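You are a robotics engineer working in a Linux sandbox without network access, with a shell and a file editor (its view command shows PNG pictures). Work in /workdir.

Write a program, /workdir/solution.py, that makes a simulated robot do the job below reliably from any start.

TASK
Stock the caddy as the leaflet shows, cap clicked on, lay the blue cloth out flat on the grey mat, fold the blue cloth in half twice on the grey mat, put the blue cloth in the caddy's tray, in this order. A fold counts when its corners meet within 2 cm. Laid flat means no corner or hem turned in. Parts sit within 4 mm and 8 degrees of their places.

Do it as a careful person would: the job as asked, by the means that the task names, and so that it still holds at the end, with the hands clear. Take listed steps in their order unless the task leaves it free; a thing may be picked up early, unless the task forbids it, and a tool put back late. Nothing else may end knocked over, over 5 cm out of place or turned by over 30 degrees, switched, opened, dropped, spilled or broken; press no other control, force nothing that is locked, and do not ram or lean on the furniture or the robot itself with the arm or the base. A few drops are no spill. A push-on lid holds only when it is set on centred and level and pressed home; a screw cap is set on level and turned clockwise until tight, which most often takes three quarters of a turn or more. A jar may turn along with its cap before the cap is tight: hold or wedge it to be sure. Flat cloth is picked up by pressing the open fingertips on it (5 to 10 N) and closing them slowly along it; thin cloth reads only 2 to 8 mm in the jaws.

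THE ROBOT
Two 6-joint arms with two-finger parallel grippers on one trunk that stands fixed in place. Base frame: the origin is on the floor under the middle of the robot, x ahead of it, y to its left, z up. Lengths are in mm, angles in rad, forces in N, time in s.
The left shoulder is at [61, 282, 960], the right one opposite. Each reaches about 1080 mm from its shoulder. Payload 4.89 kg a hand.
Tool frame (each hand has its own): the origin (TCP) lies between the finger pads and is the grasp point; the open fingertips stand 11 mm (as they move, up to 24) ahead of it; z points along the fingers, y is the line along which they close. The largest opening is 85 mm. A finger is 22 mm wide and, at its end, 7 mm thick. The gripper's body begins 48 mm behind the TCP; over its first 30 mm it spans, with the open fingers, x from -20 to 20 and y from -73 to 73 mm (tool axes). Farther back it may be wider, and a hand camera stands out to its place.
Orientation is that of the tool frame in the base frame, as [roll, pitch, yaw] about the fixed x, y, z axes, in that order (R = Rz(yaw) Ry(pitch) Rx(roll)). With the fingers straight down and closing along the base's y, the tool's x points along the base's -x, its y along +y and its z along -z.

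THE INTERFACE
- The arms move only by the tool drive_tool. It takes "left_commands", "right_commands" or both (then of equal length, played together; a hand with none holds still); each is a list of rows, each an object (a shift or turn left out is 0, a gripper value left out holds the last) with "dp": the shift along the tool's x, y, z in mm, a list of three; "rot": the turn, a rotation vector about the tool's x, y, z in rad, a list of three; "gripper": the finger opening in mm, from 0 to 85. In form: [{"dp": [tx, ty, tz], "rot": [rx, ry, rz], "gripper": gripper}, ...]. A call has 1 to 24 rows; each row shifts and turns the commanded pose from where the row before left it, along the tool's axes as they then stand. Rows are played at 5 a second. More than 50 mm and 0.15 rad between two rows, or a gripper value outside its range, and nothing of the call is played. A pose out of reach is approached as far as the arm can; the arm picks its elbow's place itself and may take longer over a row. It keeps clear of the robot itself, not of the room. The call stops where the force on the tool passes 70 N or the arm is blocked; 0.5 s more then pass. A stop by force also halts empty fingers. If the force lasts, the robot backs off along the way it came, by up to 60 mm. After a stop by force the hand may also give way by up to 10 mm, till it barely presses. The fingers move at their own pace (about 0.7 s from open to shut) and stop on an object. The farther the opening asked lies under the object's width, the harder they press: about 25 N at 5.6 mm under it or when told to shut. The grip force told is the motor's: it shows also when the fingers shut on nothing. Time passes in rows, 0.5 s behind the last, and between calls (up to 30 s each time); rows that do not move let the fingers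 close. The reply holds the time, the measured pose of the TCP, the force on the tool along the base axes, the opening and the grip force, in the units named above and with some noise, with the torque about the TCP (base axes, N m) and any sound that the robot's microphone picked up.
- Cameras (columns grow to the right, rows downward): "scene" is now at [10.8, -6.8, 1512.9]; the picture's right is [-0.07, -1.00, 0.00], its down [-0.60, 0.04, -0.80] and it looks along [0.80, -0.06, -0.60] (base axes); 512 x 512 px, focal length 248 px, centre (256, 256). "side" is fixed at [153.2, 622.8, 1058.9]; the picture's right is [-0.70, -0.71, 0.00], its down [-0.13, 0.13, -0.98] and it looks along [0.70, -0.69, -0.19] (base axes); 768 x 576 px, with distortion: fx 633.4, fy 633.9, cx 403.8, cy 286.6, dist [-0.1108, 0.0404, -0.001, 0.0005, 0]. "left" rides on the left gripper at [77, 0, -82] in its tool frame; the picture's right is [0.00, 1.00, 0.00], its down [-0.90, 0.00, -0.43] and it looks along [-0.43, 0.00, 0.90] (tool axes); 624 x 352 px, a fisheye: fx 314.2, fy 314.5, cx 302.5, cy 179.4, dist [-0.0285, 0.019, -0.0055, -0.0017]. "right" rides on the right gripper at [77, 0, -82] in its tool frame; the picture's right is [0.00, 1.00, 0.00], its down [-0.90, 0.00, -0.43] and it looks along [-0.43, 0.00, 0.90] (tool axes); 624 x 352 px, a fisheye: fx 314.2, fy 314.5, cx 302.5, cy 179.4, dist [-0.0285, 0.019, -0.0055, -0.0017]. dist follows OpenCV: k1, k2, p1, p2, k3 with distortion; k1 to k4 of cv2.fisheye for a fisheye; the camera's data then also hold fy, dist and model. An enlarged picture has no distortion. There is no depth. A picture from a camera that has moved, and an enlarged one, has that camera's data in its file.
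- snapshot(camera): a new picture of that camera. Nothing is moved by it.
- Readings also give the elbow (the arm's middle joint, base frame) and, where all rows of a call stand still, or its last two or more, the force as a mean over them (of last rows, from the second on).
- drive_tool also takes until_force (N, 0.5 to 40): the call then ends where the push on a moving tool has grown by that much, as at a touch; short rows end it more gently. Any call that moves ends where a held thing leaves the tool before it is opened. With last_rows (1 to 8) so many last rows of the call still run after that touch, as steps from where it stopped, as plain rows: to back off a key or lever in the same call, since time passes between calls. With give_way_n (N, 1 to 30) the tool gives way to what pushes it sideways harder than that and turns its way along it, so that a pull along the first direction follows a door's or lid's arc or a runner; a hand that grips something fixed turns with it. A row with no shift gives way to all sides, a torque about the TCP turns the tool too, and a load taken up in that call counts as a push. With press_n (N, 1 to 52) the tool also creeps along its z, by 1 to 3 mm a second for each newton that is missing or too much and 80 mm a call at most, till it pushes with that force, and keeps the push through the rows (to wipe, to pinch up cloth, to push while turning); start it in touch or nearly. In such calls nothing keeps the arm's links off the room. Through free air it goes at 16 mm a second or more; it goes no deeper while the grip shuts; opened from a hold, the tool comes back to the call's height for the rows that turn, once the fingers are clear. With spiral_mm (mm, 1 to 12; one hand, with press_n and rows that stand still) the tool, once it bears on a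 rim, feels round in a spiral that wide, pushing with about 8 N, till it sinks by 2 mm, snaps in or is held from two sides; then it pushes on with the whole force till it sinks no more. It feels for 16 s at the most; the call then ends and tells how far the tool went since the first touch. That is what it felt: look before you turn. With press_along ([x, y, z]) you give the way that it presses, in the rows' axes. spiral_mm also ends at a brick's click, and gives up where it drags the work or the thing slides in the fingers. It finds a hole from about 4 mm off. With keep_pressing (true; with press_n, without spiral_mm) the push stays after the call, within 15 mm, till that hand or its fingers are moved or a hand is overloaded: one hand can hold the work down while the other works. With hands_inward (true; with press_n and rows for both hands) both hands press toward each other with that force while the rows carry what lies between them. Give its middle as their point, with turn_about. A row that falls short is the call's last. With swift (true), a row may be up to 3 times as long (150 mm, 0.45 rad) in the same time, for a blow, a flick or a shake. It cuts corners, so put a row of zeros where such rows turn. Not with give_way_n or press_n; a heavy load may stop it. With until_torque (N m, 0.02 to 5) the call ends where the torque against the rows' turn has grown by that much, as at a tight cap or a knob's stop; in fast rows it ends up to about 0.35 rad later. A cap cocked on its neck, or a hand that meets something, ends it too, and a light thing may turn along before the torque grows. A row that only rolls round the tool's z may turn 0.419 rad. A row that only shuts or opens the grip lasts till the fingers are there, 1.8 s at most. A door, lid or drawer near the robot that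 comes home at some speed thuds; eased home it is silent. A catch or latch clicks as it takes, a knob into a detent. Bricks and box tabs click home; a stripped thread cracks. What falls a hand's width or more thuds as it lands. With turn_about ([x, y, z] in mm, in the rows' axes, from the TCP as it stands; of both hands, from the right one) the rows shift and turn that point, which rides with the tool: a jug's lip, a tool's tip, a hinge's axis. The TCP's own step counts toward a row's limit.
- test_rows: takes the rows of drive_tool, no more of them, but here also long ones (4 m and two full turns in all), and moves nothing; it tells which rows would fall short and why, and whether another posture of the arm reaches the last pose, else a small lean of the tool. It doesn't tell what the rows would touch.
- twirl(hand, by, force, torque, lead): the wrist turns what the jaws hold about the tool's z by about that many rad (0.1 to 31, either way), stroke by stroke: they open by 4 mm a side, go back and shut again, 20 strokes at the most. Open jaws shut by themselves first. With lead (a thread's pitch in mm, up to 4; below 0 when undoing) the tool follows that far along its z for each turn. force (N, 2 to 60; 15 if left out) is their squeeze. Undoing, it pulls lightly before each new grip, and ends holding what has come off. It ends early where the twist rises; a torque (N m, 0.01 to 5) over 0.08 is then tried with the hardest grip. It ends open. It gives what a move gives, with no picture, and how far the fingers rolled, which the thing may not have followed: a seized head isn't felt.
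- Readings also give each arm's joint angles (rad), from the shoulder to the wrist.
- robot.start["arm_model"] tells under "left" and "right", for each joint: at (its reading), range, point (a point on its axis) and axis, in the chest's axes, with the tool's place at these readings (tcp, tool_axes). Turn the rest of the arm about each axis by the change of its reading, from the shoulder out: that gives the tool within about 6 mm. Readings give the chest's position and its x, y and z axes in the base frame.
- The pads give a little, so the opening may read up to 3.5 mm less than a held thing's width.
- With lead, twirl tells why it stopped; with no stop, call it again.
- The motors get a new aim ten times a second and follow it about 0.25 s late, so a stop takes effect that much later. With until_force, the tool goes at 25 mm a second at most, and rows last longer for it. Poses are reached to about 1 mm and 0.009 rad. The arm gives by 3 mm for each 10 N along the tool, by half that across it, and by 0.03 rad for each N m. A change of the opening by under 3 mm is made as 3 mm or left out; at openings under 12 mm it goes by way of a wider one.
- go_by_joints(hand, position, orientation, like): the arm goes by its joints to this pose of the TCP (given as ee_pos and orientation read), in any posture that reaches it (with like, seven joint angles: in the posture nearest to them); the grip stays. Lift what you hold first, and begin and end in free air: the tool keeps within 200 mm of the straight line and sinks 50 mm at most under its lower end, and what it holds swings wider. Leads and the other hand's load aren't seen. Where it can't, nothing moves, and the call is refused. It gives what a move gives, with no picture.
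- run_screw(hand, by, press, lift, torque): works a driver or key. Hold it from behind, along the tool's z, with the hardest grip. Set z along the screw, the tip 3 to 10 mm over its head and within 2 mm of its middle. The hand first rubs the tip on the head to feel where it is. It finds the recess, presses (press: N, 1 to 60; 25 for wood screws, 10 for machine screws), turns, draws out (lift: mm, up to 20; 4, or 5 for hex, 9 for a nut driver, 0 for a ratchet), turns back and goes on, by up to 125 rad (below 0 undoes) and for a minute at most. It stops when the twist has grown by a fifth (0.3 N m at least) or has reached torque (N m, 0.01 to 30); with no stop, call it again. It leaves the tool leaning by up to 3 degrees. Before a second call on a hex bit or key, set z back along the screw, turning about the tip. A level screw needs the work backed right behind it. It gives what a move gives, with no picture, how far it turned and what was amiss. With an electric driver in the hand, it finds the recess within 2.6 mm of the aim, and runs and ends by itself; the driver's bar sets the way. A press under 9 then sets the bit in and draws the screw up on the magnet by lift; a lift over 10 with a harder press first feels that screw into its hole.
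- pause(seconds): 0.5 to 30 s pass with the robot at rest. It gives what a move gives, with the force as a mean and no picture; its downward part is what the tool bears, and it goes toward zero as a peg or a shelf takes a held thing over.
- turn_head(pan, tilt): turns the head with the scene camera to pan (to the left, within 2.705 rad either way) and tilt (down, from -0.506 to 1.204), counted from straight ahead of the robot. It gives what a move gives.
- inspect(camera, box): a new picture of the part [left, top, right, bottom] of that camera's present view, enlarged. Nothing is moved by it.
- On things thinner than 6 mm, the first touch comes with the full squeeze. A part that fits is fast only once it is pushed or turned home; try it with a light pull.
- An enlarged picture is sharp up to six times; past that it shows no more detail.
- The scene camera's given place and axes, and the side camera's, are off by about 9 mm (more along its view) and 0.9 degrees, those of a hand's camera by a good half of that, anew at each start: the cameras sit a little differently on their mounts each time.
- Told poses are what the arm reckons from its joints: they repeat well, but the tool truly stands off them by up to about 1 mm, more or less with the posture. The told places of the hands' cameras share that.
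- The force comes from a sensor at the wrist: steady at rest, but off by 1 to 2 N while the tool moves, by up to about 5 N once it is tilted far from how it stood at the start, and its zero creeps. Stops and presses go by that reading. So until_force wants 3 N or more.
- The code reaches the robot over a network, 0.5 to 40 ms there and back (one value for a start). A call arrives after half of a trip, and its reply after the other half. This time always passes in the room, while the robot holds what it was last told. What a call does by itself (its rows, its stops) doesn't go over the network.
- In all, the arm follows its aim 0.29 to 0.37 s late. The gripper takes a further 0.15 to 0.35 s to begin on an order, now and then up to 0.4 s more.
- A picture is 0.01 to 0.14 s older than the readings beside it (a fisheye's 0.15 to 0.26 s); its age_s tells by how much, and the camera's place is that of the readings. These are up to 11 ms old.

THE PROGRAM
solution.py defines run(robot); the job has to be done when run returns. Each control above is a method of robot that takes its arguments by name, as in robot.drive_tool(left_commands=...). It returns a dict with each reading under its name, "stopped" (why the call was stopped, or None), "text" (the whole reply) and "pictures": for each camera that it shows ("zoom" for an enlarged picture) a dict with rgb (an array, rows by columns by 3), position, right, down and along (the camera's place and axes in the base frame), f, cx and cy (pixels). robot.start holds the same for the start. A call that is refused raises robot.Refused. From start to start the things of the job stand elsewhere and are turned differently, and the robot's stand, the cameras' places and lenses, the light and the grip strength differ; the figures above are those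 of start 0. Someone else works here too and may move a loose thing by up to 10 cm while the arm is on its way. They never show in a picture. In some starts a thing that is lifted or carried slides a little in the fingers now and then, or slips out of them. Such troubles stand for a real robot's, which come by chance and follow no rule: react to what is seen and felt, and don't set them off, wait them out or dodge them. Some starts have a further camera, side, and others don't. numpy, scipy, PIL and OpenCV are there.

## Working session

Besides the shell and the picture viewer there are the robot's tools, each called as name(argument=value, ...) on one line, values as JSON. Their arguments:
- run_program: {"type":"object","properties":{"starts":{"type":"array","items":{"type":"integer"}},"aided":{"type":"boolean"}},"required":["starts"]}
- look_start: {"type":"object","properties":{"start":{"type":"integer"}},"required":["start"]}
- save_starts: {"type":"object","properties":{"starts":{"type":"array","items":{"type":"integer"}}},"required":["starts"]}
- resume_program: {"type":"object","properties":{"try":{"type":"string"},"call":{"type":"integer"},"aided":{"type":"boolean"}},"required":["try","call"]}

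Start 0 reads:
time_s: 0.0
left_ee_pos: [598.9, 290.5, 1079.1]
left_orientation: [3.142, 0.0, 3.141]
left_wrist_force: [0.0, 0.0, 0.0]
left_torque: [0.0, 0.0, 0.0]
left_gripper_width: 85.0
left_grasp_force: 0.1
left_joint angles: [-0.009, 0.119, 0.0, 1.607, 1.726, 1.571, -0.009]
left_elbow: [111.1, 412.9, 1382.0]
right_ee_pos: [534.1, -170.0, 1034.4]
right_orientation: [-3.141, 0.0, 3.14]
right_wrist_force: [0.0, 0.0, 0.0]
right_torque: [0.0, 0.0, 0.0]
right_gripper_width: 85.0
right_grasp_force: 0.1
right_joint angles: [0.232, 0.098, 0.0, 1.747, 1.845, 1.571, 0.234]
right_elbow: [98.8, -403.8, 1382.9]
chest position: [-0.1, 0.1, 959.9]
chest axes: [[1.0, -0.0004, 0.0], [0.0004, 1.0, 0.0], [0.0, 0.0, 1.0]]
head pan, tilt: [-0.07, 0.648]
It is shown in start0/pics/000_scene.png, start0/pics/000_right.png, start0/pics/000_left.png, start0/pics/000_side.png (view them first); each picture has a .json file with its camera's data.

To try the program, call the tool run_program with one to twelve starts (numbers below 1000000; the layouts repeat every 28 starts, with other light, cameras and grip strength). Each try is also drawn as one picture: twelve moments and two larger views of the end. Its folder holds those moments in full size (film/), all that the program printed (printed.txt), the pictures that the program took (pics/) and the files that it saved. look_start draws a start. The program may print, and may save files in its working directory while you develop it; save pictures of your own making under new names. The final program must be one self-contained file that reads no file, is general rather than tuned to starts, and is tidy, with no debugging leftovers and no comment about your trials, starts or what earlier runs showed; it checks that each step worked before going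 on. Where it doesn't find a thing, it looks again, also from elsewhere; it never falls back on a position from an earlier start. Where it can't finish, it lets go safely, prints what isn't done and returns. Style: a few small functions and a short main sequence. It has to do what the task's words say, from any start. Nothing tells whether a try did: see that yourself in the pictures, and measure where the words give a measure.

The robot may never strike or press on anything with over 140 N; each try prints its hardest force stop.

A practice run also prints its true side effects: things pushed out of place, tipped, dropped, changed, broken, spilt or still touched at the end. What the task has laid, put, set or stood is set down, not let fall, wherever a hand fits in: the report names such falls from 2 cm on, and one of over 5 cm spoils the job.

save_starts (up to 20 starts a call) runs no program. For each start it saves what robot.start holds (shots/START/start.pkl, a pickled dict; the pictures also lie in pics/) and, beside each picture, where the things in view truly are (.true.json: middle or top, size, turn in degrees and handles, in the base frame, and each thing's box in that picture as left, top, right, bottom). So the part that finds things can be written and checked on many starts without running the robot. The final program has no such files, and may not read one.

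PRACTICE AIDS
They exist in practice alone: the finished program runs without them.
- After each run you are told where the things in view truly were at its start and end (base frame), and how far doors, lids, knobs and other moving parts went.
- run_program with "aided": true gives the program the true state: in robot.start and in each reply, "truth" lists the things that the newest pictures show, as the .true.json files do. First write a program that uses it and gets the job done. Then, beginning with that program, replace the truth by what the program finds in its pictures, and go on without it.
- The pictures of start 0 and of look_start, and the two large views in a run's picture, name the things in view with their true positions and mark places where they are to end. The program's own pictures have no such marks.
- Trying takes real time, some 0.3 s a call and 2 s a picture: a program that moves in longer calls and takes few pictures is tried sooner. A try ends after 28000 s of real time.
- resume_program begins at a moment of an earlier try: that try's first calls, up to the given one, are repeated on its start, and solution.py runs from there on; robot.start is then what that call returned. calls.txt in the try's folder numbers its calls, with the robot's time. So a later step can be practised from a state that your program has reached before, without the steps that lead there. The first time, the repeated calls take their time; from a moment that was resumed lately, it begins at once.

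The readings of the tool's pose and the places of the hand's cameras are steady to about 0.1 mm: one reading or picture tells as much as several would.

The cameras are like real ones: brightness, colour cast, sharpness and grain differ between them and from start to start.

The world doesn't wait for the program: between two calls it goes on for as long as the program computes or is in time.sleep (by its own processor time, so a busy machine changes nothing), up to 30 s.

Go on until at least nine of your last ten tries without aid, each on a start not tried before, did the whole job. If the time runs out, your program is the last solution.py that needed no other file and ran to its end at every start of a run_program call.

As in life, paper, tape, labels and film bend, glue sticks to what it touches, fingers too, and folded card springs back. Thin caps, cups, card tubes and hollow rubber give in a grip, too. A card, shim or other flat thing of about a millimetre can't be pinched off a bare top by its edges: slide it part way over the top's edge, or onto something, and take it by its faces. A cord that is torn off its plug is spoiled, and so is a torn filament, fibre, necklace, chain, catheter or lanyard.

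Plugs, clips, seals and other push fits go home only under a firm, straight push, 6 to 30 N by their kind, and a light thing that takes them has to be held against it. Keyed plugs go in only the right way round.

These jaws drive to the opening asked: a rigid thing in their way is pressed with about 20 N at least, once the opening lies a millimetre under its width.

```bash
cd /workdir; ls -laR . | head -50; cat start0/pics/*.json; nproc; free -g; python3 -c "import cv2, scipy, numpy; print(cv2.__version__, scipy.__version__, numpy.__version__)"
```

```text
.:
total 16
drwxr-xr-x  4 agent agent 4096 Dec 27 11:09 .
drwxr-xr-x 22 root  root  4096 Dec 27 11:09 ..
drwxr-xr-x  2 agent agent 4096 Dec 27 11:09 pics
drwxr-xr-x  3 agent agent 4096 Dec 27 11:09 start0

./pics:
total 8
drwxr-xr-x 2 agent agent 4096 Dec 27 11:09 .
drwxr-xr-x 4 agent agent 4096 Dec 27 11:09 ..

./start0:
total 12
drwxr-xr-x 3 agent agent 4096 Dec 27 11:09 .
drwxr-xr-x 4 agent agent 4096 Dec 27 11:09 ..
drwxr-xr-x 2 agent agent 4096 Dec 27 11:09 pics

./start0/pics:
total 1584
drwxr-xr-x 2 agent agent   4096 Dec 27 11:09 .
drwxr-xr-x 3 agent agent   4096 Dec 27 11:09 ..
-rw-r--r-- 1 agent agent    271 Jan  1  1970 000_left.json
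-rw-r--r-- 1 agent agent 288377 Jan  1  1970 000_left.png
-rw-r--r-- 1 agent agent    268 Jan  1  1970 000_right.json
-rw-r--r-- 1 agent agent 282029 Jan  1  1970 000_right.png
-rw-r--r-- 1 agent agent    195 Jan  1  1970 000_scene.json
-rw-r--r-- 1 agent agent 344703 Jan  1  1970 000_scene.png
-rw-r--r-- 1 agent agent    274 Jan  1  1970 000_side.json
-rw-r--r-- 1 agent agent 672731 Jan  1  1970 000_side.png
{"position": [522.3, 289.8, 1161.1], "right": [0.0013, 1.0, 0.0002], "down": [0.9025, -0.0012, 0.4308], "along": [0.4308, -0.0004, -0.9025], "f": 314.2, "cx": 302.5, "cy": 179.4, "fy": 314.5, "dist": [-0.0285, 0.019, -0.0055, -0.0017], "model": "fisheye", "age_s": 0.177}{"position": [457.8, -170.7, 1117.3], "right": [0.0016, 1.0, 0.0008], "down": [0.9024, -0.0019, 0.4308], "along": [0.4308, 0.0, -0.9024], "f": 314.2, "cx": 302.5, "cy": 179.4, "fy": 314.5, "dist": [-0.0285, 0.019, -0.0055, -0.0017], "model": "fisheye", "age_s": 0.189}{"position": [10.8, -6.8, 1512.9], "right": [-0.0705, -0.9975, 0.0], "down": [-0.6019, 0.0426, -0.7975], "along": [0.7955, -0.0563, -0.6034], "f": 247.8, "cx": 256.0, "cy": 256.0, "age_s": 0.026}{"position": [153.2, 622.8, 1058.9], "right": [-0.704, -0.7102, 0.0], "down": [-0.1348, 0.1337, -0.9818], "along": [0.6973, -0.6912, -0.1899], "f": 633.4, "cx": 403.8, "cy": 286.6, "fy": 633.9, "dist": [-0.1108, 0.0404, -0.001, 0.0005, 0], "model": "radial", "age_s": 0.031}2
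               total        used        free      shared  buff/cache   available
Mem:               3           0           3           0           0           3
Swap:              0           0           0
4.12.0 1.16.1 2.3.5
```

View /workdir/start0/pics/000_scene.png

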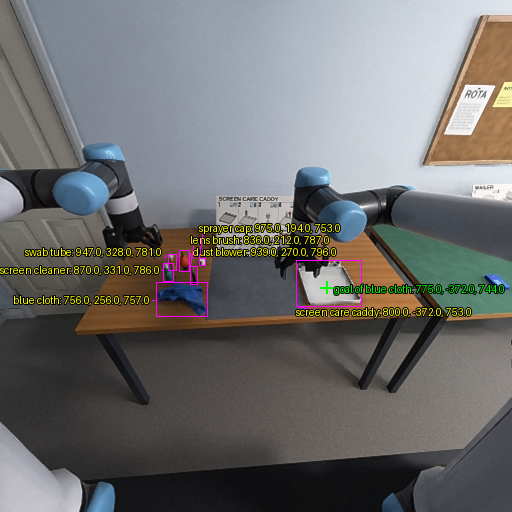

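View /workdir/start0/pics/000_right.png

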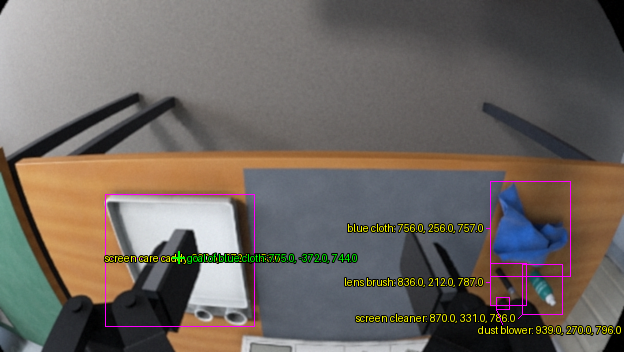

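View /workdir/start0/pics/000_left.png

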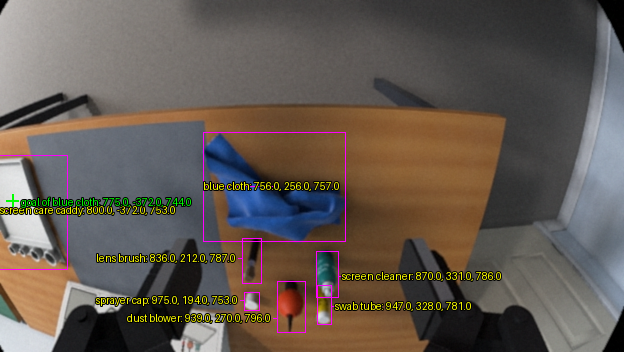

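View /workdir/start0/pics/000_side.png

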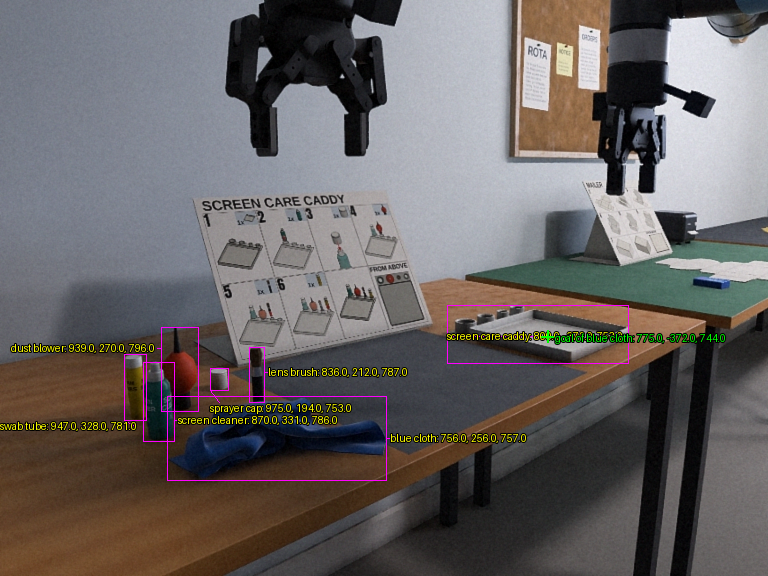

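save_starts(starts=[0,1,2,3,4,5,6,7,8,9,10,11,12,13])

```text
shots/0: start.pkl, pics/000_scene.true.json, pics/000_right.true.json, pics/000_left.true.json, pics/000_side.true.json
shots/1: start.pkl, pics/000_scene.true.json, pics/000_right.true.json, pics/000_left.true.json, pics/000_side.true.json
shots/2: start.pkl, pics/000_scene.true.json, pics/000_right.true.json, pics/000_left.true.json, pics/000_side.true.json
shots/3: start.pkl, pics/000_scene.true.json, pics/000_right.true.json, pics/000_left.true.json, pics/000_side.true.json
shots/4: start.pkl, pics/000_scene.true.json, pics/000_right.true.json, pics/000_left.true.json, pics/000_side.true.json
shots/5: start.pkl, pics/000_scene.true.json, pics/000_right.true.json, pics/000_left.true.json, pics/000_side.true.json
shots/6: start.pkl, pics/000_scene.true.json, pics/000_right.true.json, pics/000_left.true.json, pics/000_side.true.json
shots/7: start.pkl, pics/000_scene.true.json, pics/000_right.true.json, pics/000_left.true.json, pics/000_side.true.json
shots/8: start.pkl, pics/000_scene.true.json, pics/000_right.true.json, pics/000_left.true.json, pics/000_side.true.json
shots/9: start.pkl, pics/000_scene.true.json, pics/000_right.true.json, pics/000_left.true.json, pics/000_side.true.json
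shots/10: start.pkl, pics/000_scene.true.json, pics/000_right.true.json, pics/000_left.true.json, pics/000_side.true.json
shots/11: start.pkl, pics/000_scene.true.json, pics/000_right.true.json, pics/000_left.true.json, pics/000_side.true.json
shots/12: start.pkl, pics/000_scene.true.json, pics/000_right.true.json, pics/000_left.true.json, pics/000_side.true.json
shots/13: start.pkl, pics/000_scene.true.json, pics/000_right.true.json, pics/000_left.true.json, pics/000_side.true.json
```

```bash
cd /workdir; ls -R shots/0; cat shots/0/pics/000_scene.true.json; echo; cat shots/0/pics/000_left.true.json; echo; python3 -c "
import pickle
d=pickle.load(open('shots/0/start.pkl','rb'))
for k,v in d.items():
    if k=='pictures':
        for c,p in v.items(): print(c,{a:(b.shape if hasattr(b,'shape') else b) for a,b in p.items()})
    else: print(k,':',v)
"
```

```text
shots/0:
pics
start.pkl

shots/0/pics:
000_left.json
000_left.png
000_left.true.json
000_right.json
000_right.png
000_right.true.json
000_scene.json
000_scene.png
000_scene.true.json
000_side.json
000_side.png
000_side.true.json
{"time_s": 0.0, "things": [{"name": "screen cleaner", "centre": [870.0, 331.0, 786.0], "size": [30.0, 30.0, 93.0], "yaw": -112.0, "tilt": 0, "foot_top_z": [740.0, 833.0], "box": [163, 263, 173, 281]}, {"name": "dust blower", "centre": [939.0, 270.0, 796.0], "size": [48.0, 48.0, 112.0], "yaw": -98.0, "tilt": 0, "foot_top_z": [740.0, 852.0], "box": [179, 250, 189, 271]}, {"name": "lens brush", "centre": [836.0, 212.0, 787.0], "size": [17.0, 17.0, 94.0], "yaw": -99.0, "tilt": 0, "foot_top_z": [740.0, 834.0], "box": [190, 266, 197, 284]}, {"name": "swab tube", "centre": [947.0, 328.0, 781.0], "size": [21.0, 21.0, 82.0], "yaw": -90.0, "tilt": 0, "foot_top_z": [740.0, 822.0], "box": [168, 254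, 176, 270]}, {"name": "sprayer cap", "centre": [975.0, 194.0, 753.0], "size": [25.0, 25.0, 26.0], "yaw": -81.0, "tilt": 0, "foot_top_z": [740.0, 766.0], "box": [199, 258, 205, 265]}, {"name": "blue cloth", "centre": [756.0, 256.0, 757.0], "corners": [[779.0, 172.0, 755.0], [801.0, 354.0, 741.0], [746.0, 356.0, 755.0], [644.0, 172.0, 741.0]], "top_z": 790.0, "own_corners": [[801.0, 354.0, 741.0], [755.0, 279.0, 741.0], [644.0, 172.0, 741.0], [820.0, 243.0, 741.0]], "lies_open": 0.21, "box": [156, 282, 207, 316]}, {"name": "grey mat", "top": [825.0, -50.0, 740.0], "size": [400.0, 400.0], "yaw": -90.0}, {"name": "caddy's tray", "top": [775.0, -372.0, 744.0], "size": [210.0, 210.0], "yaw": -90.0}, {"name": "screen care caddy", "centre": [800.0, -372.0, 753.0], "size": [216.0, 266.0, 26.0], "yaw": -90.0, "tilt": 0, "foot_top_z": [740.0, 766.0], "box": [296, 260, 361, 306]}]}
{"time_s": 0.0, "things": [{"name": "screen cleaner", "centre": [870.0, 331.0, 786.0], "size": [30.0, 30.0, 93.0], "yaw": -112.0, "tilt": 0, "foot_top_z": [740.0, 833.0], "box": [316, 251, 338, 297]}, {"name": "dust blower", "centre": [939.0, 270.0, 796.0], "size": [48.0, 48.0, 112.0], "yaw": -98.0, "tilt": 0, "foot_top_z": [740.0, 852.0], "box": [277, 281, 305, 332]}, {"name": "lens brush", "centre": [836.0, 212.0, 787.0], "size": [17.0, 17.0, 94.0], "yaw": -99.0, "tilt": 0, "foot_top_z": [740.0, 834.0], "box": [242, 238, 261, 283]}, {"name": "swab tube", "centre": [947.0, 328.0, 781.0], "size": [21.0, 21.0, 82.0], "yaw": -90.0, "tilt": 0, "foot_top_z": [740.0, 822.0], "box": [317, 285, 331, 324]}, {"name": "sprayer cap", "centre": [975.0, 194.0, 753.0], "size": [25.0, 25.0, 26.0], "yaw": -81.0, "tilt": 0, "foot_top_z": [740.0, 766.0], "box": [244, 292, 259, 310]}, {"name": "blue cloth", "centre": [756.0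, 256.0, 757.0], "corners": [[779.0, 172.0, 755.0], [801.0, 354.0, 741.0], [746.0, 356.0, 755.0], [644.0, 172.0, 741.0]], "top_z": 790.0, "own_corners": [[801.0, 354.0, 741.0], [755.0, 279.0, 741.0], [644.0, 172.0, 741.0], [820.0, 243.0, 741.0]], "lies_open": 0.21, "box": [203, 132, 345, 241]}, {"name": "grey mat", "top": [825.0, -50.0, 740.0], "size": [400.0, 400.0], "yaw": -90.0}, {"name": "caddy's tray", "top": [775.0, -372.0, 744.0], "size": [210.0, 210.0], "yaw": -90.0}, {"name": "screen care caddy", "centre": [800.0, -372.0, 753.0], "size": [216.0, 266.0, 26.0], "yaw": -90.0, "tilt": 0, "foot_top_z": [740.0, 766.0], "box": [-24, 155, 67, 269]}]}
stopped : None
text : time_s: 0.0
left_ee_pos: [598.9, 290.5, 1079.1]
left_orientation: [3.142, 0.0, 3.141]
left_wrist_force: [0.0, 0.0, 0.0]
left_torque: [0.0, 0.0, 0.0]
left_gripper_width: 85.0
left_grasp_force: 0.1
left_joint angles: [-0.009, 0.119, 0.0, 1.607, 1.726, 1.571, -0.009]
left_elbow: [111.1, 412.9, 1382.0]
right_ee_pos: [534.1, -170.0, 1034.4]
right_orientation: [-3.141, 0.0, 3.14]
right_wrist_force: [0.0, 0.0, 0.0]
right_torque: [0.0, 0.0, 0.0]
right_gripper_width: 85.0
right_grasp_force: 0.1
right_joint angles: [0.232, 0.098, 0.0, 1.747, 1.845, 1.571, 0.234]
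right_elbow: [98.8, -403.8, 1382.9]
chest position: [-0.1, 0.1, 959.9]
chest axes: [[1.0, -0.0004, 0.0], [0.0004, 1.0, 0.0], [0.0, 0.0, 1.0]]
head pan, tilt: [-0.07, 0.648]
time_s : 0.0
left_ee_pos : [598.9, 290.5, 1079.1]
left_orientation : [3.142, 0.0, 3.141]
left_wrist_force : [0.0, 0.0, 0.0]
left_torque : [0.0, 0.0, 0.0]
left_gripper_width : 85.0
left_grasp_force : 0.1
left_joint angles : [-0.009, 0.119, 0.0, 1.607, 1.726, 1.571, -0.009]
left_elbow : [111.1, 412.9, 1382.0]
right_ee_pos : [534.1, -170.0, 1034.4]
right_orientation : [-3.141, 0.0, 3.14]
right_wrist_force : [0.0, 0.0, 0.0]
right_torque : [0.0, 0.0, 0.0]
right_gripper_width : 85.0
right_grasp_force : 0.1
right_joint angles : [0.232, 0.098, 0.0, 1.747, 1.845, 1.571, 0.234]
right_elbow : [98.8, -403.8, 1382.9]
chest position : [-0.1, 0.1, 959.9]
chest axes : [[1.0, -0.0004, 0.0], [0.0004, 1.0, 0.0], [0.0, 0.0, 1.0]]
head pan, tilt : [-0.07, 0.648]
scene {'position': (3,), 'right': (3,), 'down': (3,), 'along': (3,), 'f': 247.8, 'cx': 256.0, 'cy': 256.0, 'age_s': 0.026, 'rgb': (512, 512, 3)}
right {'position': (3,), 'right': (3,), 'down': (3,), 'along': (3,), 'f': 314.2, 'cx': 302.5, 'cy': 179.4, 'fy': 314.5, 'dist': (4,), 'model': 'fisheye', 'age_s': 0.189, 'rgb': (352, 624, 3)}
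left {'position': (3,), 'right': (3,), 'down': (3,), 'along': (3,), 'f': 314.2, 'cx': 302.5, 'cy': 179.4, 'fy': 314.5, 'dist': (4,), 'model': 'fisheye', 'age_s': 0.177, 'rgb': (352, 624, 3)}
side {'position': (3,), 'right': (3,), 'down': (3,), 'along': (3,), 'f': 633.4, 'cx': 403.8, 'cy': 286.6, 'fy': 633.9, 'dist': (5,), 'model': 'radial', 'age_s': 0.031, 'rgb': (576, 768, 3)}
arm_model : {'left': {'at': [-0.00873, 0.11886, 0.0, 1.6078, 1.72665, 1.57062, -0.00873], 'range': [[-2.96706, 2.96706], [-1.65806, 1.95477], [0.0, 0.0], [0.03491, 2.86234], [-1.15192, 4.76475], [-2.96706, 2.96706], [-3.05433, 3.05433]], 'point': [[60.0, 420.0, 0.0], [61.2, 282.0, 0.0], [61.2, 282.0, 0.0], [110.5, 413.4, 422.0], [497.7, 416.8, 361.2], [498.8, 289.8, 361.2], [598.8, 290.6, 261.2]], 'axis': [[0.0, 0.0, -1.0], [-0.0086, 1.0, 0.0], [0.0, 0.0, 0.0], [-0.0086, 1.0, 0.0], [0.0086, -1.0, 0.0], [1.0, 0.0086, 0.0001], [-0.0001, 0.0002, 1.0]], 'slides': [False, False, False, False, False, False, False], 'tcp': [598.8, 290.6, 119.1], 'tool_axes': [[-1.0, 0.0001, -0.0001], [0.0001, 1.0, -0.0002], [0.0001, -0.0002, -1.0]]}, 'right': {'at': [0.23283, 0.09844, 0.0, 1.74707, 1.84569, 1.57045, 0.23335], 'range': [[-2.96706, 2.96706], [-1.65806, 1.95477], [0.0, 0.0], [0.03491, 2.86234], [-1.15192, 4.76475], [-2.96706, 2.96706], [-3.05433, 3.05433]], 'point': [[60.0, -420.0, 0.0], [28.2, -285.7, 0.0], [28.2, -285.7, 0.0], [99.1, -403.6, 422.9], [466.2, -316.5, 316.6], [436.9, -192.9, 316.6], [534.2, -169.8, 216.6]], 'axis': [[0.0, 0.0, 1.0], [-0.2307, 0.973, 0.0], [0.0, 0.0, 0.0], [-0.2307, 0.973, 0.0], [0.2307, -0.973, 0.0], [-0.973, -0.2307, 0.0], [-0.0001, 0.0003, -1.0]], 'slides': [False, False, False, False, False, False, False], 'tcp': [534.2, -169.8, 74.5], 'tool_axes': [[-1.0, 0.0006, 0.0001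], [0.0006, 1.0, 0.0003], [-0.0001, 0.0003, -1.0]]}}
```

save_starts(starts=[14,15,16,17,18,19,20,21,22,23,24,25,26,27])

```text
shots/14: start.pkl, pics/000_scene.true.json, pics/000_right.true.json, pics/000_left.true.json, pics/000_side.true.json
shots/15: start.pkl, pics/000_scene.true.json, pics/000_right.true.json, pics/000_left.true.json, pics/000_side.true.json
shots/16: start.pkl, pics/000_scene.true.json, pics/000_right.true.json, pics/000_left.true.json, pics/000_side.true.json
shots/17: start.pkl, pics/000_scene.true.json, pics/000_right.true.json, pics/000_left.true.json, pics/000_side.true.json
shots/18: start.pkl, pics/000_scene.true.json, pics/000_right.true.json, pics/000_left.true.json, pics/000_side.true.json
shots/19: start.pkl, pics/000_scene.true.json, pics/000_right.true.json, pics/000_left.true.json, pics/000_side.true.json
shots/20: start.pkl, pics/000_scene.true.json, pics/000_right.true.json, pics/000_left.true.json, pics/000_side.true.json
shots/21: start.pkl, pics/000_scene.true.json, pics/000_right.true.json, pics/000_left.true.json, pics/000_side.true.json
shots/22: start.pkl, pics/000_scene.true.json, pics/000_right.true.json, pics/000_left.true.json, pics/000_side.true.json
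shots/23: start.pkl, pics/000_scene.true.json, pics/000_right.true.json, pics/000_left.true.json, pics/000_side.true.json
shots/24: start.pkl, pics/000_scene.true.json, pics/000_right.true.json, pics/000_left.true.json, pics/000_side.true.json
shots/25: start.pkl, pics/000_scene.true.json, pics/000_right.true.json, pics/000_left.true.json, pics/000_side.true.json
shots/26: start.pkl, pics/000_scene.true.json, pics/000_right.true.json, pics/000_left.true.json, pics/000_side.true.json
shots/27: start.pkl, pics/000_scene.true.json, pics/000_right.true.json, pics/000_left.true.json, pics/000_side.true.json
```

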